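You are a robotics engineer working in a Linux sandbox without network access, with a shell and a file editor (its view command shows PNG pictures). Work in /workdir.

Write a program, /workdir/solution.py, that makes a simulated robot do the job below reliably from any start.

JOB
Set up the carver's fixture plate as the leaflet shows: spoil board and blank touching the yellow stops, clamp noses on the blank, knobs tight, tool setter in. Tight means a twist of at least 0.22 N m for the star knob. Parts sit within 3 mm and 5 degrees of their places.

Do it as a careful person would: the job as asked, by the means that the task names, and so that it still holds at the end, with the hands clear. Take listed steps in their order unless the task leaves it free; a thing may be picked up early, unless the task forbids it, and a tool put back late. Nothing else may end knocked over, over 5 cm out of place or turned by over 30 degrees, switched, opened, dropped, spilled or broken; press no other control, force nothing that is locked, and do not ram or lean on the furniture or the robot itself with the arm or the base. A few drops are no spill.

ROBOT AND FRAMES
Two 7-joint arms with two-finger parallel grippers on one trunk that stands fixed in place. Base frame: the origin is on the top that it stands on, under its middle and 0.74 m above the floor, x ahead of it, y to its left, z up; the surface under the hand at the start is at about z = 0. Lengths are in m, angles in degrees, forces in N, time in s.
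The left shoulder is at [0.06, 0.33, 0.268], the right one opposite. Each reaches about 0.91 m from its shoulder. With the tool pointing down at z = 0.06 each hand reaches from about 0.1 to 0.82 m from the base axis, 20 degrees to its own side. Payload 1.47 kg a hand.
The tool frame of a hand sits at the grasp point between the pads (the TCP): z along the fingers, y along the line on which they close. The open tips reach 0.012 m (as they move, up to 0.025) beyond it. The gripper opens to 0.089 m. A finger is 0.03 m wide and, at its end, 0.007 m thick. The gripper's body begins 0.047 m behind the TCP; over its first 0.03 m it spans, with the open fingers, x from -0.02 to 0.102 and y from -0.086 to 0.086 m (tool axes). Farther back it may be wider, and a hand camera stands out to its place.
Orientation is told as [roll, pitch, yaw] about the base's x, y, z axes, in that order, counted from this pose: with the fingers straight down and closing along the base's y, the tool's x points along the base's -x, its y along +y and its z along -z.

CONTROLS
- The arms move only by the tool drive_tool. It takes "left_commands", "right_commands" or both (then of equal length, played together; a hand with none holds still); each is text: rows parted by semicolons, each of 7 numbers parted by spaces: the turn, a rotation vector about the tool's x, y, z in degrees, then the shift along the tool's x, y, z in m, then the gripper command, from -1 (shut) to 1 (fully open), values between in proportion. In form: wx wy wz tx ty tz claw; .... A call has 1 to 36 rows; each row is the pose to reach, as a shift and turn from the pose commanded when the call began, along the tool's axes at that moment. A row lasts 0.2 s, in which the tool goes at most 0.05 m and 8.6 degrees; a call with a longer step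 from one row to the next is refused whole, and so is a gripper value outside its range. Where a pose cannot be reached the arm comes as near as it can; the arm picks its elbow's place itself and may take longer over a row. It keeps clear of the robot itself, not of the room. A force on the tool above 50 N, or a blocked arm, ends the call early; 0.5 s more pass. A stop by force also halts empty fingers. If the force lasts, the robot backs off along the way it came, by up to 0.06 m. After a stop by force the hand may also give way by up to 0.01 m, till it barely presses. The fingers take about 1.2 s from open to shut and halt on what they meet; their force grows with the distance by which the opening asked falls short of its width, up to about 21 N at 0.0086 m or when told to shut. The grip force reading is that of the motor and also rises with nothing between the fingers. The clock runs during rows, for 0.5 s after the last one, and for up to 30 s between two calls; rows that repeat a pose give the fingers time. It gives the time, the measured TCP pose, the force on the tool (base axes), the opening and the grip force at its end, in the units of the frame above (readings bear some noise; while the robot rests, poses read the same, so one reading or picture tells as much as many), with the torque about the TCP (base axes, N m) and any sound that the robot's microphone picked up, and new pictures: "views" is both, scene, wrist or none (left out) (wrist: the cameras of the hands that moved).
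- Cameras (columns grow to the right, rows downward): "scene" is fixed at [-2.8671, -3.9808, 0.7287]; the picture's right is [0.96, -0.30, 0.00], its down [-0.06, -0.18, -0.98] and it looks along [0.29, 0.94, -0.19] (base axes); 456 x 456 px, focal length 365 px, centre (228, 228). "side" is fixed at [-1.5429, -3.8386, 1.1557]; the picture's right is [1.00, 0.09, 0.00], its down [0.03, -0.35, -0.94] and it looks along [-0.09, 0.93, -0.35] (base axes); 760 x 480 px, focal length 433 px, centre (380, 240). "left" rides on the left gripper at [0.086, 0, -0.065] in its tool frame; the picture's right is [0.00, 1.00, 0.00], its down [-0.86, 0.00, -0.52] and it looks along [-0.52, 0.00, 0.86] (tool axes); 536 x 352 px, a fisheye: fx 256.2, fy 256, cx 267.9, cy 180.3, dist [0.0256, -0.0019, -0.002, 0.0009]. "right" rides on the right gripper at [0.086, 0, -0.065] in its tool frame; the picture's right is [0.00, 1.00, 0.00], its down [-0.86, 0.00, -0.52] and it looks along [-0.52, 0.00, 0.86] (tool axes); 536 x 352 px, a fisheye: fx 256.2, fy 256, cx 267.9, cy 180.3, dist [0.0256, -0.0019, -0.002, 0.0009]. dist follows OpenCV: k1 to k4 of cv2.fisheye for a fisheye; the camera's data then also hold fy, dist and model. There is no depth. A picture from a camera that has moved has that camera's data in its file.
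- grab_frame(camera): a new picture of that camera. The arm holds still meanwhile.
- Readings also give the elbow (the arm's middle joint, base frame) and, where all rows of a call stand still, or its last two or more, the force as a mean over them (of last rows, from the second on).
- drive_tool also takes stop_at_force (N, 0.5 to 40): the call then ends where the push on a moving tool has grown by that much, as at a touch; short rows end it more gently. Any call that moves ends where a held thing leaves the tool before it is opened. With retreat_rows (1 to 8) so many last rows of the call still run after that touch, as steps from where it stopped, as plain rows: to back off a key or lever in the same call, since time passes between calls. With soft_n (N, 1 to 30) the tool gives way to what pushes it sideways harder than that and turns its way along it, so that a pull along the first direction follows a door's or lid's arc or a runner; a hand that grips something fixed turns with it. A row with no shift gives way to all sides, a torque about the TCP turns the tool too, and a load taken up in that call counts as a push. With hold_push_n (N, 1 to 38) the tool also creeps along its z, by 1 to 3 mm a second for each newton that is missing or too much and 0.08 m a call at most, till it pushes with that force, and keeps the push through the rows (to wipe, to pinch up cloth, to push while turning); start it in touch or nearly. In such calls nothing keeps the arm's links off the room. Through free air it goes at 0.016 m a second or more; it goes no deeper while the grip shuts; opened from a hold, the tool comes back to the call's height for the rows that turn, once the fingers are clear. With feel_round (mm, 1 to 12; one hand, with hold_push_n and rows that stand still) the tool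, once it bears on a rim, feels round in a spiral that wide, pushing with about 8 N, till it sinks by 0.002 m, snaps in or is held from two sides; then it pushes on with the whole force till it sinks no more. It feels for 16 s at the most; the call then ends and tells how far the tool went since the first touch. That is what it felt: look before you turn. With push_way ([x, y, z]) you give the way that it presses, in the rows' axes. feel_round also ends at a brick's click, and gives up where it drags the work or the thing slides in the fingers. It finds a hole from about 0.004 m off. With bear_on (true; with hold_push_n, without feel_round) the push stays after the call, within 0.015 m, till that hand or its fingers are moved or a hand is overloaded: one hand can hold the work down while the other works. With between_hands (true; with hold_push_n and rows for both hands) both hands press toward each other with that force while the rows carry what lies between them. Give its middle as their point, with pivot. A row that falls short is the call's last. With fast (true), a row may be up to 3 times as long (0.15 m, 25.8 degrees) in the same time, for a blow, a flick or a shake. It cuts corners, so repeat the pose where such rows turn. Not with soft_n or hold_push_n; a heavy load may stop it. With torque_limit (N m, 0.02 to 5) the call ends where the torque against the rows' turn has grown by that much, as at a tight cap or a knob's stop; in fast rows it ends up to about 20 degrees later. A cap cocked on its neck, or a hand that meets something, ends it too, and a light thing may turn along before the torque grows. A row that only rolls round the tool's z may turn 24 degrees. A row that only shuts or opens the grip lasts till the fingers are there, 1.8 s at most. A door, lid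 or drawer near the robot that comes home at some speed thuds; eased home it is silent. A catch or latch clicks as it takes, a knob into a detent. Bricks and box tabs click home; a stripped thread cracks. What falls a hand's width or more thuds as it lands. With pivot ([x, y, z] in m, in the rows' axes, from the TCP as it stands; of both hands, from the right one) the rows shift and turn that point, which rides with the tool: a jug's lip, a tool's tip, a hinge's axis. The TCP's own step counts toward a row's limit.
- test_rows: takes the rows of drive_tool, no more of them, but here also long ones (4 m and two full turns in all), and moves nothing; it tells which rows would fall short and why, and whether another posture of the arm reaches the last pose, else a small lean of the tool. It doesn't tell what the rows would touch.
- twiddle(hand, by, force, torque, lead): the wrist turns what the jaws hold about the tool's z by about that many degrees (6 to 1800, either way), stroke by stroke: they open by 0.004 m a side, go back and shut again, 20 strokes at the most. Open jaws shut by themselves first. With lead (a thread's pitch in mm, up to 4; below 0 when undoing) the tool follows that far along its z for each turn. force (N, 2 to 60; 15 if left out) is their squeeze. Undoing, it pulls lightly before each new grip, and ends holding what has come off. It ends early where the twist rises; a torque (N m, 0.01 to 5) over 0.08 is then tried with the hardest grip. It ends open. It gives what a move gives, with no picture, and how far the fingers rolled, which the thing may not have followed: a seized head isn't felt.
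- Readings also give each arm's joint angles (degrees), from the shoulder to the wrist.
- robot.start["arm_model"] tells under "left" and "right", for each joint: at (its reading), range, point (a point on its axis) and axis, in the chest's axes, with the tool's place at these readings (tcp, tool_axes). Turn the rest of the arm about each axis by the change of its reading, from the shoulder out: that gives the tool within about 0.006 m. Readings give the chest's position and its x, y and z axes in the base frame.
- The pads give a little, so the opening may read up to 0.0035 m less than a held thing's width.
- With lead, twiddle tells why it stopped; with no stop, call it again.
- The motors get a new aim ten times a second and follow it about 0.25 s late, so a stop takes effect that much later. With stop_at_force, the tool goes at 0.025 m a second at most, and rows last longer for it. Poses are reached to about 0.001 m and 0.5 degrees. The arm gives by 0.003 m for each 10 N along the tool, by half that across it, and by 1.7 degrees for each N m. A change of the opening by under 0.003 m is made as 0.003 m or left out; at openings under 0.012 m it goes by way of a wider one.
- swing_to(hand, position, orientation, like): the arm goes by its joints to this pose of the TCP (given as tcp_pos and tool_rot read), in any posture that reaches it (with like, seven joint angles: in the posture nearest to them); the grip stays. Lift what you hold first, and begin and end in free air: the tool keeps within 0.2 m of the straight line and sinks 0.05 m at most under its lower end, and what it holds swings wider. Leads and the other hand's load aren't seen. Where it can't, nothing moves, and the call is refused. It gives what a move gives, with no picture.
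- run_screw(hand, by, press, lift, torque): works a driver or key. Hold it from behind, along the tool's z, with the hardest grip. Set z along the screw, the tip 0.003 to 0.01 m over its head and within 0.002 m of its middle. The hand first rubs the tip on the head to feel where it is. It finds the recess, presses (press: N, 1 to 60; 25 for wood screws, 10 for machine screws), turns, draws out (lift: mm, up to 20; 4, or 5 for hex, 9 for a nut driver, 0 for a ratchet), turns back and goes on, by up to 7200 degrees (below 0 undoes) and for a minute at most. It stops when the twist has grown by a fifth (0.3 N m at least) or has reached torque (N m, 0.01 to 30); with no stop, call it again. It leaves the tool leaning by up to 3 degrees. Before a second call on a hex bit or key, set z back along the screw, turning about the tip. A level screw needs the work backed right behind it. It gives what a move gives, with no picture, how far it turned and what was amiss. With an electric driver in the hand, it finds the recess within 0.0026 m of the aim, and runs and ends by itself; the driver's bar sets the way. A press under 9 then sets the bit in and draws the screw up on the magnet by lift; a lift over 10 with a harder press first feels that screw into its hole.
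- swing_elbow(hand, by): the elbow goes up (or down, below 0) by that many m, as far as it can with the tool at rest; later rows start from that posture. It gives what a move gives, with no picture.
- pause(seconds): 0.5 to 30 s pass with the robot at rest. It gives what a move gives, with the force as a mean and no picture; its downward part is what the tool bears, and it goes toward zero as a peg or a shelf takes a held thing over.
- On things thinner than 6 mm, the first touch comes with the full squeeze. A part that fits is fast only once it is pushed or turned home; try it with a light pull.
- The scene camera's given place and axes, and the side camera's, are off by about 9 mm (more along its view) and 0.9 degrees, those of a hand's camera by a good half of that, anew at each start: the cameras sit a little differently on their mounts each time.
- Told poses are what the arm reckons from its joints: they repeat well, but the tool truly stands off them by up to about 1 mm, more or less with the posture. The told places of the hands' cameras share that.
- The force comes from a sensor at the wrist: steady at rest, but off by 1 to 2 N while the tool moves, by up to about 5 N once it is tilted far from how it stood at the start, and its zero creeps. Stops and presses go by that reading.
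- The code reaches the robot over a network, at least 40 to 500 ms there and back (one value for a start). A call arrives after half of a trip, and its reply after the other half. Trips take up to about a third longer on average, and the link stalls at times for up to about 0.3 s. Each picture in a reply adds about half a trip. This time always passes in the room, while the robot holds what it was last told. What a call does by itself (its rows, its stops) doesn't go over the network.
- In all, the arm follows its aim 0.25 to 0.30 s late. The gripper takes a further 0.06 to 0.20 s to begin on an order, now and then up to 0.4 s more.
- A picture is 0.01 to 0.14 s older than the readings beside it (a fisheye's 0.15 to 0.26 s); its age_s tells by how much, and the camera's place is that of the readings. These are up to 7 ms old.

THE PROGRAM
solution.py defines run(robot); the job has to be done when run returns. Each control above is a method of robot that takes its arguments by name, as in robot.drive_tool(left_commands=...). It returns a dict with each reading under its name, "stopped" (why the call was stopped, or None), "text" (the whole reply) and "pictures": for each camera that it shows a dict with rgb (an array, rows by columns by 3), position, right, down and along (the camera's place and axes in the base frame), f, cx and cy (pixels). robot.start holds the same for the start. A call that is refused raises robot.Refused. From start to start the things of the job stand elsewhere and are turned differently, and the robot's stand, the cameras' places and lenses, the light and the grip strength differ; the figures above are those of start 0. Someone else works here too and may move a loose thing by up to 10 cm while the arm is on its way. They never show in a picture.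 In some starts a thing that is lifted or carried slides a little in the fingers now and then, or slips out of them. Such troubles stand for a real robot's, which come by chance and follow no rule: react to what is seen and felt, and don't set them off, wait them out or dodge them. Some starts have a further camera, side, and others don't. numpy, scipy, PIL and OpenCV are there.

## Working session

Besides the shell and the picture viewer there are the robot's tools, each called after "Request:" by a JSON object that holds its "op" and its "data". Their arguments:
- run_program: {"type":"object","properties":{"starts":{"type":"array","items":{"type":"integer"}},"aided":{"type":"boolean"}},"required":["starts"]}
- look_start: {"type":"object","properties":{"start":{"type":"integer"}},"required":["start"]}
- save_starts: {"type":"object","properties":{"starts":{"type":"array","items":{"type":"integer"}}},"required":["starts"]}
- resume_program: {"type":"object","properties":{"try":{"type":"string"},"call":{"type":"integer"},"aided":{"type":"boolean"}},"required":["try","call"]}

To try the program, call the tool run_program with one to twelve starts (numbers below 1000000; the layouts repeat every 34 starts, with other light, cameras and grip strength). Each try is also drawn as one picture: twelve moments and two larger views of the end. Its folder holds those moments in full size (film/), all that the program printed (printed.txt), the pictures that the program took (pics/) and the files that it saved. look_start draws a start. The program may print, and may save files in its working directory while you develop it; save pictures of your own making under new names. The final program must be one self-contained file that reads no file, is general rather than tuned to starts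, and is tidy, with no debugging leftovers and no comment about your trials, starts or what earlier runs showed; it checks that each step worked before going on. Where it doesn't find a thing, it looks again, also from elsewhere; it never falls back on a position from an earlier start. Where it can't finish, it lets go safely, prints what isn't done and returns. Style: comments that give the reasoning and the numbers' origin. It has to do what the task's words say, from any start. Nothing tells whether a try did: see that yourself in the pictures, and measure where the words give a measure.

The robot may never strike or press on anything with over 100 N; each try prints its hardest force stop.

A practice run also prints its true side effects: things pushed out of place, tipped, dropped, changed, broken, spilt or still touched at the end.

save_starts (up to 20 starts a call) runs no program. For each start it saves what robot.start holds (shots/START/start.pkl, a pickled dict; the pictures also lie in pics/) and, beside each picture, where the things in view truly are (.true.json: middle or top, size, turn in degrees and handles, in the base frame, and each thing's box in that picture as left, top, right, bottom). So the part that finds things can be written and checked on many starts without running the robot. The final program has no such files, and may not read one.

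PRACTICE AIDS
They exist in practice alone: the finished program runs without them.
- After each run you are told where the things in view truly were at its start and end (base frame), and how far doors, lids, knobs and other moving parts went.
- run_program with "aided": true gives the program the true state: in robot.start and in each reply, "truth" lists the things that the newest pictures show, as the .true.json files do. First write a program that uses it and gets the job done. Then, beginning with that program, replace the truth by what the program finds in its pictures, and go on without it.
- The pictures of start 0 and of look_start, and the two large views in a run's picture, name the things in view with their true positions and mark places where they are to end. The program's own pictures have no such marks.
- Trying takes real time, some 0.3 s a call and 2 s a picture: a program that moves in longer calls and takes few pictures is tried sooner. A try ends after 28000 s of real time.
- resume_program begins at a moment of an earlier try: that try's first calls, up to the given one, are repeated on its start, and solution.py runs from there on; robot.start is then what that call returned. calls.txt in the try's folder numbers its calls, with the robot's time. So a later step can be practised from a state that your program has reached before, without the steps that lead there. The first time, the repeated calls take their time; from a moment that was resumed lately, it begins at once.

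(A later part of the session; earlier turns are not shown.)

```bash
cd /workdir && wc -l src/*.py && cat build.sh && cat src/a_parts.py
```

```text
   287 src/a_parts.py
   538 src/b_vision.py
   468 src/c_motion.py
   320 src/d_bench.py
    57 src/dev.py
   186 src/e_plans.py
   461 src/f_job.py
  2317 total
#!/bin/bash
# ./build.sh [final | experiment.py]
cd /workdir
join() { for f in "$@"; do cat $f; echo; echo; done | sed -e :a -e '/^\n*$/{$d;N;ba' -e '}'; }
if [ "$1" = final ]; then join src/[a-z]_*.py > solution.py; else join src/[a-z]_*.py $1 src/dev.py > solution.py; fi
python3 -m py_compile solution.py && wc -l solution.py
"""Set up the carver's fixture plate in the leaflet's order.

Stops, spoil board, blank, heel posts, clamps, knobs and tool setter are found with the hand
cameras by fitting their outlines, carried by whichever arm has room, and seated by touch.
Lengths are in m and angles in degrees unless a name says otherwise; poses are 4 x 4 matrices.
"""
import collections
import copy
import functools
import itertools

import cv2
import numpy as np
from numpy.linalg import inv, norm
from scipy.ndimage import maximum_filter1d
from scipy.optimize import least_squares
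from scipy.sparse.csgraph import dijkstra
from scipy.spatial import ConvexHull
from scipy.spatial.distance import cdist
from scipy.spatial.transform import Rotation

# ------------------------------------------------------------------------------------ geometry

X, Y, Z = np.eye(3)


class Trouble(Exception):
    """A step did not work out; the message says why."""


def pose(rotation=np.eye(3), position=(0, 0, 0)):
    T = np.eye(4)
    T[:3, :3], T[:3, 3] = rotation, position
    return T


def shift(position):
    return pose(position=position)


def turn(axis, degrees):
    return pose(Rotation.from_rotvec(np.multiply(axis, degrees), degrees=True).as_matrix())


def apply(T, points):
    return np.asarray(points) @ T[:3, :3].T + T[:3, 3]


def unit(v):
    return v / (norm(v, axis=-1, keepdims=True) + 1e-12)


def angle(u, v):
    return np.degrees(np.arccos(np.clip(unit(u) @ unit(v), -1, 1)))


def rotation_between(A, B):
    """Rotation vector (radians, base axes) that takes pose A's axes to pose B's."""
    return Rotation.from_matrix(B[:3, :3] @ A[:3, :3].T).as_rotvec()


def blend(A, B, share):
    R = Rotation.from_rotvec(share * rotation_between(A, B)).as_matrix() @ A[:3, :3]
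    return pose(R, A[:3, 3] + share * (B[:3, 3] - A[:3, 3]))


def ramp(value, low, high):
    return np.clip((value - low) / (high - low), 0, 1)


def disc(radius):
    return cv2.getStructuringElement(cv2.MORPH_ELLIPSE, (2 * radius + 1,) * 2)


def lathe(*profile):
    """Corners of a convex turned body, from (radius, height) pairs."""
    a = np.radians(np.arange(0, 360, 15))
    return np.vstack([np.c_[r * np.cos(a), r * np.sin(a), np.full(len(a), z)] for r, z in profile])


def box(low, high):
    return np.array(list(itertools.product(*zip(low, high))))


def slab(length, width, height):
    return box((-length / 2, -width / 2, 0), (length / 2, width / 2, height))


def beyond(corners, points):
    """How far points lie outside a convex body as seen from above, below zero inside."""
    sides = ConvexHull(corners[:, :2]).equations
    return (points[..., :2] @ sides[:, :2].T + sides[:, 2]).max(-1)


def skin(pieces, spacing=0.004):
    """Points that cover the surfaces of convex pieces, for clearance checks."""
    points = []
    for piece in pieces:
        for a, b, c in piece[ConvexHull(piece).simplices]:
            n = int(max(norm(b - a), norm(c - a), norm(c - b)) / spacing) + 1
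            i, j = np.triu_indices(n + 1)
            points.append(a + np.outer(i / n, b - a) + np.outer((j - i) / n, c - a))
    points = np.vstack(points)
    return points[np.unique(np.round(points / spacing * 1.3), axis=0, return_index=True)[1]]


# ------------------------------------------------------------------------------- the kit's parts
# All sizes are those of the kit, measured from close views with a calibrated hand camera.
# A part's frame has its origin in the middle of its underside and z up as it is fitted.

class Shape:
    """A kind of part.

    pieces: convex bodies in its colour; marks: (corners, facing) of patches in another colour;
    rests: (turn, yaws, rarity) for each way it can lie on a level top;
    pinches: (closing axis, width, point to hold, how far the tips may pass below that point);
    spin: the turn about z after which it looks the same again.
    """

    def __init__(self, name, pieces, rests, pinches=(), spin=360, marks=(), count=1):
        self.name, self.pieces, self.rests, self.pinches = name, pieces, rests, pinches
        self.spin, self.marks, self.count, self.kind = spin, marks, count, self
        self.corners = np.vstack(list(pieces) + [corners for corners, _ in marks])
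        self.height = self.corners[:, 2].max()
        self.middle = Z * self.height / 2
        self.radius = norm(self.corners - self.middle, axis=1).max()
        self.skin = skin(pieces)

    def looking(self, pieces):
        """The same kind of part with another outline."""
        other = copy.copy(self)
        other.pieces, other.marks = pieces, ()
        return other

    def lowest(self, T):
        return apply(T, self.corners)[:, 2].min()

    def resting(self, turned, xy, level):
        """The pose with the given turn, its middle over xy and its lowest point on level."""
        return shift([*(np.asarray(xy[:2]) - apply(turned, self.middle)[:2]), level - self.lowest(turned)]) @ turned


UPRIGHT, UPSIDE_DOWN, ON_SIDE, ON_END = np.eye(4), turn(X, 180), turn(X, 90), turn(Y, -90)
ROUND = 15
ROUND_RESTS = [(UPRIGHT, [0], 0), (ON_END, range(0, 360, 20), 0.03), (UPSIDE_DOWN, [0], 0.1)]
FLAT_RESTS = [(UPRIGHT, range(0, 180, 10), 0)]
SPIGOT = 0.013


def pin_shape(name, radius, height):
    """The tips end 6 mm above the head's shoulder, and so above the plate; lying, it can also be held endwise."""
    pieces = [lathe((0.0033, 0), (0.0045, 0.002), (0.0045, SPIGOT)), lathe((radius, SPIGOT), (radius, height))]
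    pinches = [(Y, 2 * radius, 0.029 * Z, 0.01), (Z, height, height / 2 * Z, 0.006)]
    return Shape(name, pieces, ROUND_RESTS, pinches, ROUND, count=3)


def board_shape(name, thickness):
    """Held 25 mm off the middle, the fingers come down between the studs and the stops."""
    pinches = [(Y, 0.056, np.array([x, 0, thickness / 2]), 0.003) for x in (0, -0.025, 0.025, -0.05, 0.05, -0.075, 0.075)]
    return Shape(name, [slab(0.18, 0.056, thickness)], FLAT_RESTS, pinches, 180)


STOP = pin_shape("yellow stop", 0.008, 0.036)
POST = pin_shape("red heel post", 0.011, 0.041)
SPOIL = board_shape("spoil board", 0.010)
BLANK = board_shape("blank", 0.018)
BLOCK = Shape("post block", [slab(0.17, 0.096, 0.02)], FLAT_RESTS)

# The clamp's x points to its bevelled nose; the hole lies off the middle, toward the nose.
CLAMP_HOLE = np.array([0.009, 0, 0])
CLAMP = Shape(
    "strap clamp",
    [np.array([(x, y, z) for y in (-0.012, 0.012)
               for x, z in ((0.041, 0), (0.041, 0.003), (0.028, 0.01), (-0.041, 0.01), (-0.041, 0))])],
    [(UPRIGHT, range(0, 360, 12), 0), (ON_END, range(0, 360, 30), 0.1),
     (ON_SIDE, range(0, 360, 12), 0.2), (inv(ON_SIDE), range(0, 360, 12), 0.2)],
    [(axis, width, np.array([x, 0, 0.005]), 0.003) for x in (0.009, -0.008, 0.021, -0.028) for axis, width in ((Y, 0.024), (Z, 0.01))],
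    marks=[(lathe((0.0045, 0.01)) + CLAMP_HOLE, Z), (lathe((0.0045, 0)) + CLAMP_HOLE, -Z)], count=3)
# Rolled over onto its back it looks much the same; only the picture from the grip is close enough to tell.
ROLLED_OVER = shift(CLAMP.height * Z) @ UPSIDE_DOWN

# Six lobes round a core, on a brass hub. The first lobe lies on x, so pads along y meet two each.
# Toppled, it leans at 45 degrees on the hub and two lobes.
KNOB = Shape(
    "star knob",
    [lathe((0.0145, 0.011), (0.0145, 0.023))]
    + [apply(turn(Z, a), lathe((0.005, 0.011), (0.005, 0.023))[::2] + 0.0125 * X) for a in range(0, 360, 60)],
    [(UPRIGHT, range(0, 60, 15), 0), (turn(X, 45), range(0, 360, 20), 0.08), (ON_SIDE, range(0, 360, 20), 0.1),
     (UPSIDE_DOWN, range(0, 60, 15), 0.1)],
    [(Y, 0.032, 0.017 * Z, 0.008)], 60, [(lathe((0.008, 0), (0.008, 0.011)), -Z)], count=3)

SETTER = Shape("tool setter", [lathe((0.016, 0), (0.016, 0.027))],
               [(UPRIGHT, [0], 0), (ON_END, range(0, 360, 20), 0.1), (UPSIDE_DOWN, [0], 0.2)],
               [(Y, 0.032, 0.02 * Z, 0.007)], ROUND, [(lathe((0.0095, 0.027), (0.0095, 0.031)), Z)])

PINS, BOARDS, WOODS = (STOP, POST), (SPOIL, BLANK), (SPOIL, BLANK, BLOCK)
COLOURS = [(STOP,), (POST,), WOODS, (CLAMP,), (KNOB,), (SETTER,)]
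SHAPES = sum(COLOURS, ())

# The plate's frame has its origin on the top face, under the blank's middle, with x toward the
# leaflet and y toward the end stop, as the leaflet's view from above has it.
PLATE_TOP = 0.018
PLATE_BODY = box((-0.11, -0.145, -PLATE_TOP), (0.11, 0.145, 0))
STOP_HOLES = [(0, 0.0982), (0.0362, 0.05), (0.0362, -0.05)]
# A pin can shift this far off its hole's axis before it bears on the wall.
PLAY = 0.0008
POST_HOLES = [(0.088, 0), (-0.088, 0.048), (-0.088, -0.048)]
POCKET, POCKET_DEPTH = (0.07, -0.108), 0.008
STACK = SPOIL.height + BLANK.height
STUDS = [(0.05, 0), (-0.05, 0.048), (-0.05, -0.048)]
STUD_HEIGHT = 0.045
STUD_BODIES = [lathe((0.004, 0), (0.004, STUD_HEIGHT)) + (*xy, 0) for xy in STUDS]
PLAIN_HOLES = [(0.088, 0.1), (0.088, 0.05), (0.088, -0.05), (-0.04, 0.125), (-0.04, -0.125),
               (-0.088, 0.1), (-0.088, 0), (-0.088, -0.1)]
# Circles to sight on: (middle, outer radius, the part whose colour it has).
DARK = "dark hole"
RINGS = ([(xy, 0.012, STOP) for xy in STOP_HOLES] + [(xy, 0.012, POST) for xy in POST_HOLES]
         + [(POCKET, 0.0233, SETTER)])
CIRCLES = RINGS + [(xy, 0.0049, DARK) for xy in PLAIN_HOLES]

# The leaflet leans back on a stand, at 60 degrees; its frame has its origin in the middle of its foot.
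LEAFLET_BODY = np.array([(x, y, z) for y in (-0.21, 0.21) for x, z in ((0, 0), (0.15, 0.265), (0.193, 0))])
LEAFLET_FACES = np.vstack([np.unique(ConvexHull(LEAFLET_BODY).equations.round(6), axis=0), (0, 0, 1, -0.265)])

# The robot's fixed parts as balls (x, y, z, radius): the mast's foot and bracket, its pole, which
# leans back by 1 in 4, and its head; then the column under a shoulder, from the shoulder's foot.
MAST = np.array([(0, 0, 0.02, 0.055), (0, 0, 0.07, 0.045), (0.04, 0, 0.1, 0.037), (-0.05, 0, 0.1, 0.04)]
                + [(0.03 - z / 4, 0, z, 0.025) for z in np.arange(0.13, 0.77, 0.03)] + [(-0.16, 0, 0.82, 0.07)])
COLUMN = np.array([(0, 0, 0.01, 0.068)] + [(0, 0, z, 0.057) for z in np.arange(0.05, 0.24, 0.045)])
COLUMN_BODIES = [lathe((0.066, 0), (0.066, 0.014)), lathe((0.052, 0), (0.052, 0.3))]

# ------------------------------------------------------------------------------------- the hand

FULL_OPENING = 0.089
FINGER_WIDTH = 0.03
PAD_HALF_WIDTH = FINGER_WIDTH / 2 + 0.001
NO_LOAD = np.zeros((0, 3))
# The tool's axes at zero roll, pitch and yaw, and the camera's nominal mount, both as specified.
TOOL_DOWN = pose(np.diag([-1.0, 1, -1]))
CAMERA_MOUNT = pose(np.array([Y, unit(np.array([-0.856, 0, -0.517])), unit(np.array([-0.517, 0, 0.856]))]).T,
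                    (0.086, 0, -0.065))


def tip_reach(opening):
    """How far the tips stand beyond the TCP: they swing on links of 55 mm (from touching a top)."""
    return np.sqrt(0.055 ** 2 - ((opening - 0.017) / 2) ** 2) - 0.0296


def hand_boxes(opening):
    """The gripper as (low, high) boxes in its tool frame, sized from the other hand's pictures."""
    w, tip = opening / 2, tip_reach(opening)
    finger = [((-PAD_HALF_WIDTH, w, tip - 0.04), (PAD_HALF_WIDTH, w + 0.007, tip)),
              ((-0.009, w, tip - 0.042), (0.009, w + 0.0135, tip - 0.007)),
              ((-0.015, w - 0.004, tip - 0.058), (0.015, w + 0.025, tip - 0.04)),
              ((-0.015, 0.02, tip - 0.1), (0.015, min(w + 0.05, 0.087), tip - 0.058))]
    mirrored = [((a[0], -b[1], a[2]), (b[0], -a[1], b[2])) for a, b in finger]
    body = [((-0.024, -0.054, -0.08), (0.034, 0.054, -0.047)),
            ((-0.036, -0.054, -0.17), (0.038, 0.054, -0.08)),
            ((-0.057, -0.02, -0.125), (-0.03, 0.02, -0.078)),
            ((0.035, -0.01, -0.127), (0.08, 0.01, -0.088)),
            ((0.074, -0.016, -0.1), (0.11, 0.016, -0.062)),
            ((-0.046, -0.046, -0.29), (0.046, 0.046, -0.17))]
    return np.array(finger + mirrored + body)


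def hand_corners(opening):
    return np.vstack([box(low, high) for low, high in hand_boxes(opening)])


@functools.cache
def hand_skin(*openings):
    """Points all over the hand, with its fingers at each of the openings."""
    fingers = [box(*size) for opening in openings for size in hand_boxes(opening)[:8]]
    return np.vstack([skin(fingers, 0.004), skin([box(*size) for size in hand_boxes(0)[8:]], 0.009),
                      *(hand_corners(opening) for opening in openings)])


@functools.cache
def hand_shell(opening):
    """A coarser skin, for keeping the hand off the walls and the leaflet."""
    return np.vstack([skin([box(*size) for size in hand_boxes(opening)[:-1]], 0.025), hand_corners(opening)[:-8]])


def tool_pose(position, yaw, pitch=0):
    return shift(position) @ turn(Z, yaw) @ turn(Y, pitch) @ TOOL_DOWN
```

```bash
cd /workdir && cat src/c_motion.py
```

```text
# --------------------------------------------------------------------------------------- moving

# Apart from the leaflet, the highest thing is a knob set on its stud's tip, at 0.086 m.
CLUTTER = 0.09
HOVER = CLUTTER + 0.015
# Air to leave round the arm's links, which settle up to 0.01 m off the planned posture, and round
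# the hand and the robot's own parts, whose places are known better. On its way it takes more.
AIR, CLOSE_AIR, WAY_AIR = 0.016, 0.006, 0.028
# How much of that air may be gone once the arm has settled.
SETTLING = 0.0055
# swing_to wants this much more than drive_tool toward the mast and the other arm.
SWING_AIR = 0.01
# The robot's own guard zones have their margin built in; rows may still land 1 mm off.
GUARD_AIR = 0.002
# Joint travel left unused: elbow and wrist never pass through straight, where the arm's way is
# hard to foresee, and near the last joint's limit drive_tool would swing the elbow out instead.
JOINT_RESERVE = np.radians([(8, 8), (8, 8), (8, 8), (35, 6), (6, 6), (103, 35), (22, 22)])
# With the upper arm twisted further than this (radians), swing_to often finds no way on.
PLAIN_TWIST = 1.5
# An idle arm waits folded high over its own shoulder, where the other can pass under it.
REST = np.radians([0, -30, 0, 70, 0, 125, 0])
# A joint's weight in the length of a way: the first ones move the most.
JOINT_WEIGHTS = np.array([1, 1, 0.8, 0.8, 0.5, 0.5, 0.3])
# The right arm's links as balls, sized from the other hand's pictures; the left is its mirror image.
# Each is (joint that carries it, x, y, z from the shoulder with all joints at zero, radius).
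LINK_BALLS = np.array([
    (0, 0, 0, 0, 0.066), (1, 0, 0.073, 0, 0.062), (1, 0, 0.073, 0.06, 0.06), (1, 0, 0.071, 0.113, 0.06),
    (1, 0, 0, 0.13, 0.057), (2, 0, 0, 0.19, 0.056), (2, 0.005, 0.012, 0.255, 0.057), (2, 0.052, 0.035, 0.293, 0.057),
    (3, 0.052, -0.02, 0.293, 0.056), (3, 0.052, -0.075, 0.293, 0.059), (3, 0.014, -0.075, 0.335, 0.058),
    (3, -0.025, -0.063, 0.375, 0.058), (3, -0.025, 0, 0.385, 0.056), (3, -0.025, 0, 0.44, 0.056),
    (4, -0.025, 0, 0.49, 0.055), (4, -0.025, -0.035, 0.54, 0.048), (4, -0.025, -0.054, 0.59, 0.047),
    (4, -0.025, -0.048, 0.637, 0.052), (5, -0.025, 0.016, 0.636, 0.054), (5, -0.065, 0, 0.636, 0.052),
    (6, -0.101, 0, 0.64, 0.056), (6, -0.101, 0, 0.707, 0.052)])


def hand_balls(opening):
    """The gripper and its camera as (x, y, z, radius) in the tool frame."""
    w, tip = opening / 2, tip_reach(opening)
    pairs = [(0, w + 0.005, tip - 0.014, 0.019), (0, w + 0.012, tip - 0.046, 0.022),
             (0, min(w + 0.022, 0.06), tip - 0.08, 0.03), (0.003, 0.028, -0.075, 0.037), (0, 0.022, -0.122, 0.045)]
    single = [(-0.04, 0, -0.1, 0.03), (0.058, 0, -0.107, 0.026), (0.092, 0, -0.081, 0.029)]
    return np.array(pairs + [(x, -y, z, r) for x, y, z, r in pairs] + single)


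def ball_gap(points, balls):
    """How far each point lies outside the nearest of some balls."""
    return (cdist(points.reshape(-1, 3), balls[:, :3]) - balls[:, 3]).min(1).reshape(points.shape[:-1])


def apply_each(poses, points):
    return (poses[..., :3, :3] @ points[..., None])[..., 0] + poses[..., :3, 3]


def carry(tools, points):
    """Points of the tool frame in the base frame, for each of many tool poses."""
    return points @ tools[:, :3, :3].transpose(0, 2, 1) + tools[:, None, :3, 3]


class Room:
    """What the arms keep clear of. The bench stands in a corner, with walls left and ahead.

    Until they are seen, the walls count as close and the leaflet as standing anywhere.
    """

    def __init__(self):
        self.left, self.front = 0.48, 0.66
        self.leaflet = None

    @property
    def floor(self):
        return LEAFLET_BODY[:, 2].max() + 0.01 if self.leaflet is None else CLUTTER

    def gap(self, points):
        # The bench is 1.2 m wide; on the next one, nothing tall stands within 0.22 m of it.
        gaps = [self.left - points[..., 1], self.front - points[..., 0], points[..., 1] - self.left + 1.42]
        if self.leaflet is not None:
            local = apply(inv(self.leaflet), points)
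            gaps.append((local @ LEAFLET_FACES[:, :3].T + LEAFLET_FACES[:, 3]).max(-1))
        return np.min(gaps, 0)


class Chain:
    """An arm's kinematics, for many postures (radians) at once."""

    def __init__(self, start, side):
        model = start["arm_model"][side]
        chest = pose(Rotation.from_matrix(np.transpose(start["chest axes"])).as_matrix(), start["chest position"])
        self.told = np.radians(model["at"])
        self.limits = np.radians(model["range"]) + JOINT_RESERVE * (1, -1)
        self.points = apply(chest, model["point"])
        self.axes = unit(np.array(model["axis"]) @ chest[:3, :3].T)
        self.tool = chest @ pose(Rotation.from_matrix(np.transpose(model["tool_axes"])).as_matrix(), model["tcp"])
        self.shoulder = self.points[0]
        self.column = COLUMN + (*self.shoulder[:2], 0, 0)
        self.handed = np.sign(self.axes[0, 2])
        self.carriers = LINK_BALLS[:, 0].astype(int)
        upright = self.shoulder + LINK_BALLS[:, 1:4] * (1, self.handed, 1)
        self.middles = apply_each(inv(self.moves(np.zeros((1, 7)))[0, self.carriers]), upright)

    def moves(self, q):
        """How each link has moved from the posture for which the model was told."""
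        K = np.cross(np.eye(3), self.axes[:, None])
        change = (q - self.told)[..., None, None]
        moves = np.tile(np.eye(4), (len(q), 7, 1, 1))
        moves[..., :3, :3] += np.sin(change) * K + (1 - np.cos(change)) * (K @ K)
        moves[..., :3, 3] = self.points - apply_each(moves, self.points)
        for joint in range(1, 7):
            moves[:, joint] = moves[:, joint - 1] @ moves[:, joint]
        return moves

    def forward(self, q):
        """The tool poses, and a point on and the direction of each joint's axis."""
        moves = self.moves(q)
        points = apply_each(moves, self.points)
        return moves[:, 6] @ self.tool, points, apply_each(moves, self.points + self.axes) - points

    def solve(self, targets, q):
        """The postures nearest to q that reach the targets, as drive_tool picks them, and which do."""
        q, todo = q.copy(), np.arange(len(q))
        for _ in range(25):
            tools, points, axes = self.forward(q[todo])
            turns = Rotation.from_matrix(targets[todo, :3, :3] @ tools[:, :3, :3].transpose(0, 2, 1)).as_rotvec()
            error = np.hstack([targets[todo, :3, 3] - tools[:, :3, 3], 0.3 * turns])
            J = np.concatenate([np.cross(axes, tools[:, None, :3, 3] - points), 0.3 * axes], 2)
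            step = (J @ np.linalg.solve(J.transpose(0, 2, 1) @ J + 2e-4 * np.eye(6), error[..., None]))[..., 0]
            q[todo] += step / np.maximum(1, abs(step).max(1, keepdims=True) / 0.35)
            todo = todo[abs(error).max(1) > 2e-4]
            if not len(todo):
                break
        return q, ~np.isin(np.arange(len(q)), todo)

    def postures(self, targets):
        """All postures for each target, with the number of the target that each one reaches.

        With the last joint given, the wrist's place is known; that fixes the elbow's bend, and the
        rest follows in closed form, twice for the wrist and twice again for the shoulder.
        """
        def about(axis, angles):
            return Rotation.from_rotvec(np.outer(angles, axis)).as_matrix()

        def seen_from(R, v):
            return (v[..., None, :] @ R)[:, 0]

        (tool,), (points,), _ = self.forward(np.zeros((1, 7)))
        upper, fore, hand = np.diff([points[1], points[3], points[5], tool[:3, 3]], axis=0)
        choices = itertools.product(range(len(targets)), np.linspace(*self.limits[6], 42)[1:-1], (1, -1))
        which, q7, branch = np.array(list(choices)).T
        which, twist = which.astype(int), self.handed * Z
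        R6 = targets[which, :3, :3] @ tool[:3, :3].T @ about(twist, -q7)
        wrist = targets[which, :3, 3] - R6 @ hand - self.shoulder
        bend = ((wrist ** 2).sum(1) - upper @ upper - fore @ fore) / (2 * norm(upper) * norm(fore))
        q4 = np.radians(angle(upper, fore)) + np.arccos(np.clip(bend, -1, 1))
        in4, in6 = seen_from(about(Y, q4), upper) + fore, seen_from(R6, wrist)
        lean = in4[:, 2] / np.hypot(in6[:, 0], in6[:, 2])
        q6 = np.arctan2(-in6[:, 0], in6[:, 2]) + branch * np.arccos(np.clip(lean, -1, 1))
        R5 = R6 @ about(Y, -q6)
        in5 = seen_from(R5, wrist) * np.sign(in4[:, :1])
        q5 = self.handed * np.arctan2(-in5[:, 1], in5[:, 0])
        R3 = R5 @ about(twist, -q5) @ about(Y, -q4)
        q1, q3 = self.handed * np.arctan2([R3[:, 1, 2], R3[:, 2, 1]], [R3[:, 0, 2], -R3[:, 2, 0]])
        q = np.c_[q1, np.arccos(np.clip(R3[:, 2, 2], -1, 1)), q3, q4, q5, q6, q7]
        q = np.vstack([q, q * (1, -1, 1, 1, 1, 1, 1) + (np.pi, 0, np.pi, 0, 0, 0, 0)])
        q = (q + np.pi) % (2 * np.pi) - np.pi
        keep = np.tile((abs(bend) < 1) & (abs(lean) < 1), 2) & self.allows(q)
        return q[keep], np.tile(which, 2)[keep]

    def guard_gap(self, points):
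        """How far points lie outside the zone round this arm's column that the robot keeps its hands out of.

        By test_rows it is 0.068 m in radius, and set forward by 17 mm at the foot and 7 mm higher up.
        """
        x, y, z = np.moveaxis(points - self.shoulder * (1, 1, 0), -1, 0)
        return np.hypot(x - np.where(z < 0.095, 0.017, 0.007), y) - 0.068 + np.maximum(z - 0.19, 0)

    def allows(self, q):
        return ((q > self.limits[:, 0]) & (q < self.limits[:, 1])).all(1)

    def balls(self, q, hand):
        """The tool poses, and the middles and radii of the links' balls followed by the hand's."""
        moves = self.moves(q)
        tools = moves[:, 6] @ self.tool
        middles = np.concatenate([apply_each(moves[:, self.carriers], self.middles), carry(tools, hand[:, :3])], 1)
        return tools, middles, np.r_[LINK_BALLS[:, 4], hand[:, 3]]


class Arm:
    """One arm with its hand and camera. load: the held part's corners in the tool frame."""

    def __init__(self, robot, side, room):
        self.robot, self.side, self.room = robot, side, room
        self.chain = Chain(robot.start, side)
        self.other = None
        self.mount, self.plate = CAMERA_MOUNT, None
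        self.tint = bench_tint(np.asarray(robot.start["pictures"][side]["rgb"]))
        self.aim, self.load = FULL_OPENING, NO_LOAD
        self.tried, self.shunned = self.chain.told, []
        self.trail = collections.deque(maxlen=12)
        self.dice = np.random.default_rng(0)
        self.read(robot.start)

    def read(self, reply):
        rotation = Rotation.from_euler("xyz", reply[self.side + "_tool_rot"], degrees=True).as_matrix()
        self.T = pose(rotation, reply[self.side + "_tcp_pos"]) @ TOOL_DOWN
        self.q = np.radians(reply[self.side + "_joint angles"])
        self.opening = reply[self.side + "_opening"]
        self.force = np.array(reply[self.side + "_force"])
        self.reply = reply

    def call(self, control, **arguments):
        """Use one of the robot's controls; tells why it was stopped, if it was."""
        try:
            self.read(getattr(self.robot, control)(**arguments))
        except self.robot.Refused as refusal:
            raise Trouble(f"{control} was refused: {refusal}") from None
        return self.reply["stopped"]

    def rows(self, poses):
        """Rows count from the measured pose, so the servo's steady error cancels out."""
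        steps = [inv(self.T) @ T for T in poses]
        rows = [(*Rotation.from_matrix(step[:3, :3]).as_rotvec(degrees=True), *step[:3, 3], 2 * self.aim / FULL_OPENING - 1)
                for step in steps]
        return {self.side + "_commands": "; ".join(" ".join(f"{value:.5f}" for value in row) for row in rows)}

    def foreseen(self, poses):
        """The postures in which drive_tool would go through poses, beginning with the present one."""
        return np.vstack(list(itertools.accumulate(poses, lambda q, T: self.chain.solve(T[None], q)[0], initial=self.q[None])))

    def can_drive(self, poses):
        """Whether the robot finds that it can reach poses, and the arm would stay clear of the room in them."""
        air = self.clearance(self.foreseen(poses), self.opening, self.load, self.other.q, aloft=False)
        return air.min() > AIR - SETTLING and "fall short" not in self.robot.test_rows(**self.rows(poses))["text"]

    def drive(self, poses, views="none", **options):
        """Go through poses, one a row."""
        for first in range(0, len(poses), 36):
            stopped = self.call("drive_tool", **self.rows(poses[first:first + 36]), views=views, **options)
            if stopped:
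                return stopped
        return None

    def move(self, target, step=0.04, start=None, **options):
        """Go straight to a pose; start: where the line begins, if the tool stands a little off it."""
        return self.drive(line(self.T if start is None else start, target, step), **options)

    def feel(self, step):
        """Take a small step and tell the force on the tool once it rests.

        The pose's error is left alone: making up for it reverses joints, which jolts the tips by 2 mm.
        """
        self.drive([shift(step) @ self.T] * 4)
        return np.array(self.reply.get(self.side + "_mean force", self.force))

    def set_opening(self, opening):
        self.aim = float(np.clip(opening, 0, FULL_OPENING))
        self.drive([self.T] * 2)

    def picture(self):
        """Two still rows first, because a picture is up to 0.26 s older than the readings."""
        self.drive([self.T] * 2, views="wrist")
        if self.side not in self.reply["pictures"]:
            self.call("grab_frame", camera=self.side)
        return self.view()

    def view(self):
        view = View(self.reply["pictures"][self.side], self.side, self.T, self.mount, self.tint)
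        view.clear &= ~view.cover([apply(self.T, box(*size)) for size in hand_boxes(self.opening)[:9]], 2)
        return view

    def clearance(self, q, opening, load, other_q, aloft=True):
        """The least air round the arm in each posture; aloft: also under the hand and its load."""
        hand = hand_balls(opening)
        if len(load):
            # Five balls along the load's longest extent.
            middle = load.mean(0)
            along = np.linalg.svd(load - middle, full_matrices=False)[2][0]
            reach = (load - middle) @ along
            girth = norm(load - middle - np.outer(reach, along), axis=1).max()
            spots = middle + np.outer(np.linspace(-1, 1, 5) * max(abs(reach).max() - girth / 2, 0), along)
            hand = np.vstack([hand, np.c_[spots, np.full(5, girth)]])
        tools, middles, radii = self.chain.balls(q, hand)
        _, theirs, their_radii = self.other.chain.balls(other_q[None], hand_balls(FULL_OPENING))
        robot = np.vstack([MAST, self.other.chain.column, np.c_[theirs[0], their_radii]])
        # Links can meet only if three or more joints lie between them.
        carriers = np.r_[self.chain.carriers, np.full(len(hand), 7)]
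        near, far = np.nonzero(carriers[:, None] + 3 <= carriers)
        apart = [ball_gap(middles, robot) - radii - SWING_AIR * aloft,
                 (ball_gap(middles, self.chain.column) - radii)[:, carriers > 2],
                 norm(middles[:, near] - middles[:, far], axis=2) - radii[near] - radii[far]]
        shell = carry(tools, np.vstack([hand_shell(round(opening, 2)), load]))
        gaps = [gap + AIR - CLOSE_AIR for gap in (*apart, self.room.gap(shell))]
        gaps += [arm.chain.guard_gap(shell[:, :len(shell[0]) - len(load)]) + AIR - GUARD_AIR for arm in (self, self.other)]
        gaps += [(self.room.gap(middles) - radii)[:, (carriers > 0) & (carriers < 7)],
                 (middles[..., 2] - radii - self.room.floor + WAY_AIR)[:, (carriers > 1) & (carriers < 6)]]
        if aloft:
            gaps.append(shell[..., 2] - self.room.floor + WAY_AIR)
        return np.min([gap.reshape(len(q), -1).min(1) for gap in gaps], 0)

    def reach(self, tools, opening, load=NO_LOAD):
        """For each tool pose, the best posture to come straight down on it from, and its cost.

        The cost is infinite where there is none. The other arm is taken to be at rest.
        """
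        tools = np.array(tools)
        best, costs = np.zeros((len(tools), 7)), np.full(len(tools), np.inf)
        lifts = np.maximum(HOVER - carry(tools, np.vstack([hand_corners(opening), load]))[..., 2].min(1), 0)
        q, which = self.chain.postures(tools)
        # Prefer a plain posture near the present one, not stretched, with the last joint well in range.
        cost = (0.12 * norm((q - self.q) * JOINT_WEIGHTS, axis=1) + 0.25 * abs(q[:, 2]) + 0.25 * abs(q[:, 4])
                + 0.4 * ramp(abs(q[:, 6]), 2.0, 2.7) + 0.5 * ramp(q[:, 3], 0.9, 0.5) + (abs(q[:, 2]) > PLAIN_TWIST))
        # Each target's postures are tried from the cheapest on, four at a time.
        order = np.lexsort((cost, which))
        rank = np.arange(len(q)) - np.searchsorted(which[order], which[order])
        for batch in range(12):
            trying = order[(rank // 4 == batch) & (cost[order] < costs[which[order]])]
            posture, air = q[trying], np.full(len(trying), np.inf)
            for share in (0, 0.5, 1):
                if len(trying):
                    raised = tools[which[trying]]
                    raised[:, 2, 3] += share * lifts[which[trying]]
                    posture, reached = self.chain.solve(raised, posture)
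                    air = np.minimum(air, self.clearance(posture, opening, load, REST, aloft=share == 1))
                    keep = reached & self.chain.allows(posture) & (air > AIR)
                    trying, posture, air = trying[keep], posture[keep], air[keep]
            # A posture in which things went wrong costs more, and is given up after the third time.
            mishaps = ramp(cdist(posture, np.reshape(self.shunned, (-1, 7))), 0.5, 0.2).sum(1)
            totals = cost[trying] + 0.6 * ramp(air, WAY_AIR, AIR) + np.where(mishaps < 2.5, mishaps, np.inf)
            for n, above, total in zip(which[trying], posture, totals):
                if total < costs[n]:
                    best[n], costs[n] = above, total
        return best, costs

    def route(self, goal):
        """Postures that lead to the goal by straight joint moves, from a lazily checked road map."""
        def air(q):
            return self.clearance(q, self.opening, self.load, self.other.q)

        def tilt(q):
            return np.degrees(np.arccos(np.clip(-self.chain.forward(q)[0][:, 2, 2], -1, 1)))

        def free(q):
            """Near the ends, which may be tight, less air has to do."""
            needed = (at_ends - 0.003 + 0.025 * cdist(q * JOINT_WEIGHTS, nodes[:2] * JOINT_WEIGHTS)).min(1)
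            return (air(q) > np.minimum(needed, WAY_AIR)) & (tilt(q) < most_tilt) & (abs(q[:, 2]) < most_twist)

        nodes, verdicts = np.array([self.q, goal]), {}
        # swing_to keeps to the posture asked for only while the tool points more or less down.
        at_ends, most_tilt = air(nodes), max(45, tilt(nodes).max() + 5)
        most_twist = max(PLAIN_TWIST, *abs(nodes[:, 2])) + 0.3
        for spread in (None, 0, 0.25, 0.5, 0.9, 0.5):
            if spread is not None:
                q = np.linspace(self.q, goal, 7).repeat(8, 0) + self.dice.normal(0, spread, (56, 7))
                raised = self.chain.forward(q)[0]
                raised[:, 2, 3] += np.tile(np.linspace(0.02, 0.23, 8), 7)
                raised[:, :3, :3] = Rotation.from_rotvec(np.cross(Z, raised[:, :3, 2])).as_matrix() @ raised[:, :3, :3]
                # Out of an awkward posture, the way it came is the likeliest way.
                q = np.vstack([self.chain.solve(raised, q)[0], *(self.trail if spread == 0.25 else ())])
                nodes = np.vstack([nodes, q[self.chain.allows(q) & free(q)]])
            # Every further leg costs a halt; a length of zero means that there is no leg.
            lengths = cdist(nodes * JOINT_WEIGHTS, nodes * JOINT_WEIGHTS) + 0.3
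            for _ in range(2 * len(nodes)):
                for leg in [leg for leg, fine in verdicts.items() if not fine]:
                    lengths[leg] = 0
                before = dijkstra(lengths, indices=0, return_predecessors=True)[1]
                way = [1]
                while way[0] > 0:
                    way.insert(0, before[way[0]])
                if way[0] < 0:
                    break
                for a, b in zip(way, way[1:]):
                    if (a, b) not in verdicts:
                        steps = 3 + int(norm((nodes[a] - nodes[b]) * JOINT_WEIGHTS) / 0.04)
                        verdicts[a, b] = free(np.linspace(nodes[a], nodes[b], steps)).all()
                if all(verdicts[leg] for leg in zip(way, way[1:])):
                    return nodes[way[1:]]
        raise Trouble(f"the {self.side} arm finds no free way")

    def rise(self):
        """Go straight up until the hand and its load are above everything on the bench.

        If the robot's guard holds it down, it first backs out the way the fingers point.
        """
        for back in (0, 0.008, 0.016, 0.016):
            short = HOVER - apply(self.T, np.vstack([hand_corners(self.opening), self.load]))[:, 2].min()
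            if short < 0.008:
                return None
            start = self.T @ shift(-back * Z)
            stopped = self.drive([start] * bool(back) + line(start, shift(short * Z) @ start, 0.025))
            if stopped:
                return stopped
        return "it cannot rise"

    def off(self, q):
        """How far the arm stands off a posture, from the elbow on: a plumb upper arm may turn on the spot."""
        here, there = self.chain.balls(np.array([self.q, q]), hand_balls(self.opening))[1]
        return norm(here - there, axis=1)[np.flatnonzero(self.chain.carriers > 1)[0]:].max()

    def legs(self, start, end):
        """swing_to moves all joints evenly unless the tool strays 0.2 m or sinks 0.05 m; such legs are halved."""
        path = self.chain.forward(np.linspace(start, end, 15))[0][:, :3, 3]
        if norm(path - np.linspace(path[0], path[-1], 15), axis=1).max() < 0.15 and path[:, 2].min() > path[[0, -1], 2].min() - 0.03:
            return [end]
        return self.legs(start, (start + end) / 2) + self.legs((start + end) / 2, end)

    def swing(self, q):
        self.trail.append(self.q)
        tools = self.chain.forward(np.linspace(self.q, q, 15))[0]
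        angles = Rotation.from_matrix((tools[-1] @ TOOL_DOWN)[:3, :3]).as_euler("xyz", degrees=True)
        try:
            return self.call("swing_to", hand=self.side, position=tools[-1, :3, 3].tolist(), orientation=angles.tolist(),
                             like=np.degrees(q).tolist())
        except Trouble:
            # drive_tool can follow the same way, if the postures that it will pick are free too.
            rows = [T for a, b in zip(tools, tools[1:]) for T in line(a, b, 0.03)]
            postures = self.foreseen(rows)
            air = self.clearance(postures, self.opening, self.load, self.other.q)
            if air.min() < min(air[0] - 0.003, AIR) or not self.chain.allows(postures[-1:]):
                raise
            return self.drive(rows)

    def travel(self, goal):
        """Go to a posture above the bench's clutter; the way is planned anew if a leg ends off its posture."""
        self.tried = goal
        stopped = self.rise()
        for _ in range(4 * (not stopped and abs(goal - self.q).max() > 0.01)):
            for q in [q for leg in itertools.pairwise([self.q, *self.route(goal)]) for q in self.legs(*leg)]:
                stopped = self.swing(q)
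                if stopped or self.off(q) > 0.025 or abs(self.q - q).max() > 0.3:
                    break
            if stopped or self.off(goal) < 0.025:
                break
        if stopped:
            raise Trouble(f"the {self.side} arm was stopped on its way: {stopped}")
        if norm((self.chain.forward(goal[None])[0][0] - self.T)[:3, 3]) > 0.02:
            raise Trouble(f"the {self.side} arm does not get there")

    def retire(self):
        if abs(self.q - REST).max() > 0.15:
            self.travel(REST)


def line(start, end, step):
    """Poses from start to end, at most step and 7 degrees apart."""
    count = int(max(norm(end[:3, 3] - start[:3, 3]) / step, np.degrees(norm(rotation_between(start, end))) / 7)) + 1
    return [blend(start, end, (n + 1) / count) for n in range(count)]


class Relief:
    """The heights of things on the bench on a 1 mm grid, widened by each of several margins."""
    CORNER = np.array([-0.15, -0.85])
    MARGINS = (1, 2, 3, 5, 8, 12)

    def __init__(self, bodies):
        # Heights are stored in half millimetres.
        self.height = np.zeros((1700, 1000), np.uint8)
        for corners in sorted(bodies, key=lambda corners: corners[:, 2].max()):
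            rim = cv2.convexHull(np.round((corners[:, :2] - self.CORNER) * 8000).astype(np.int32))
            cv2.fillConvexPoly(self.height, rim, min(round(corners[:, 2].max() * 2000), 255), shift=3)
        self.widened = np.stack([cv2.dilate(self.height, disc(margin)) for margin in self.MARGINS], 2)

    def cells(self, points):
        cells = np.clip(np.round((points[..., :2] - self.CORNER) * 1000).astype(int), 0, (999, 1699))
        return cells[..., 1], cells[..., 0]

    def margin(self, points):
        """The widest margin (m) with which points can come straight down to where they are."""
        points = points[points[:, 2] < CLUTTER + 0.005]
        fits = (self.widened[self.cells(points)] / 2000 + 0.0008 < points[:, 2:]).all(0)
        return max(np.compress(fits, self.MARGINS), default=0) / 1000
```

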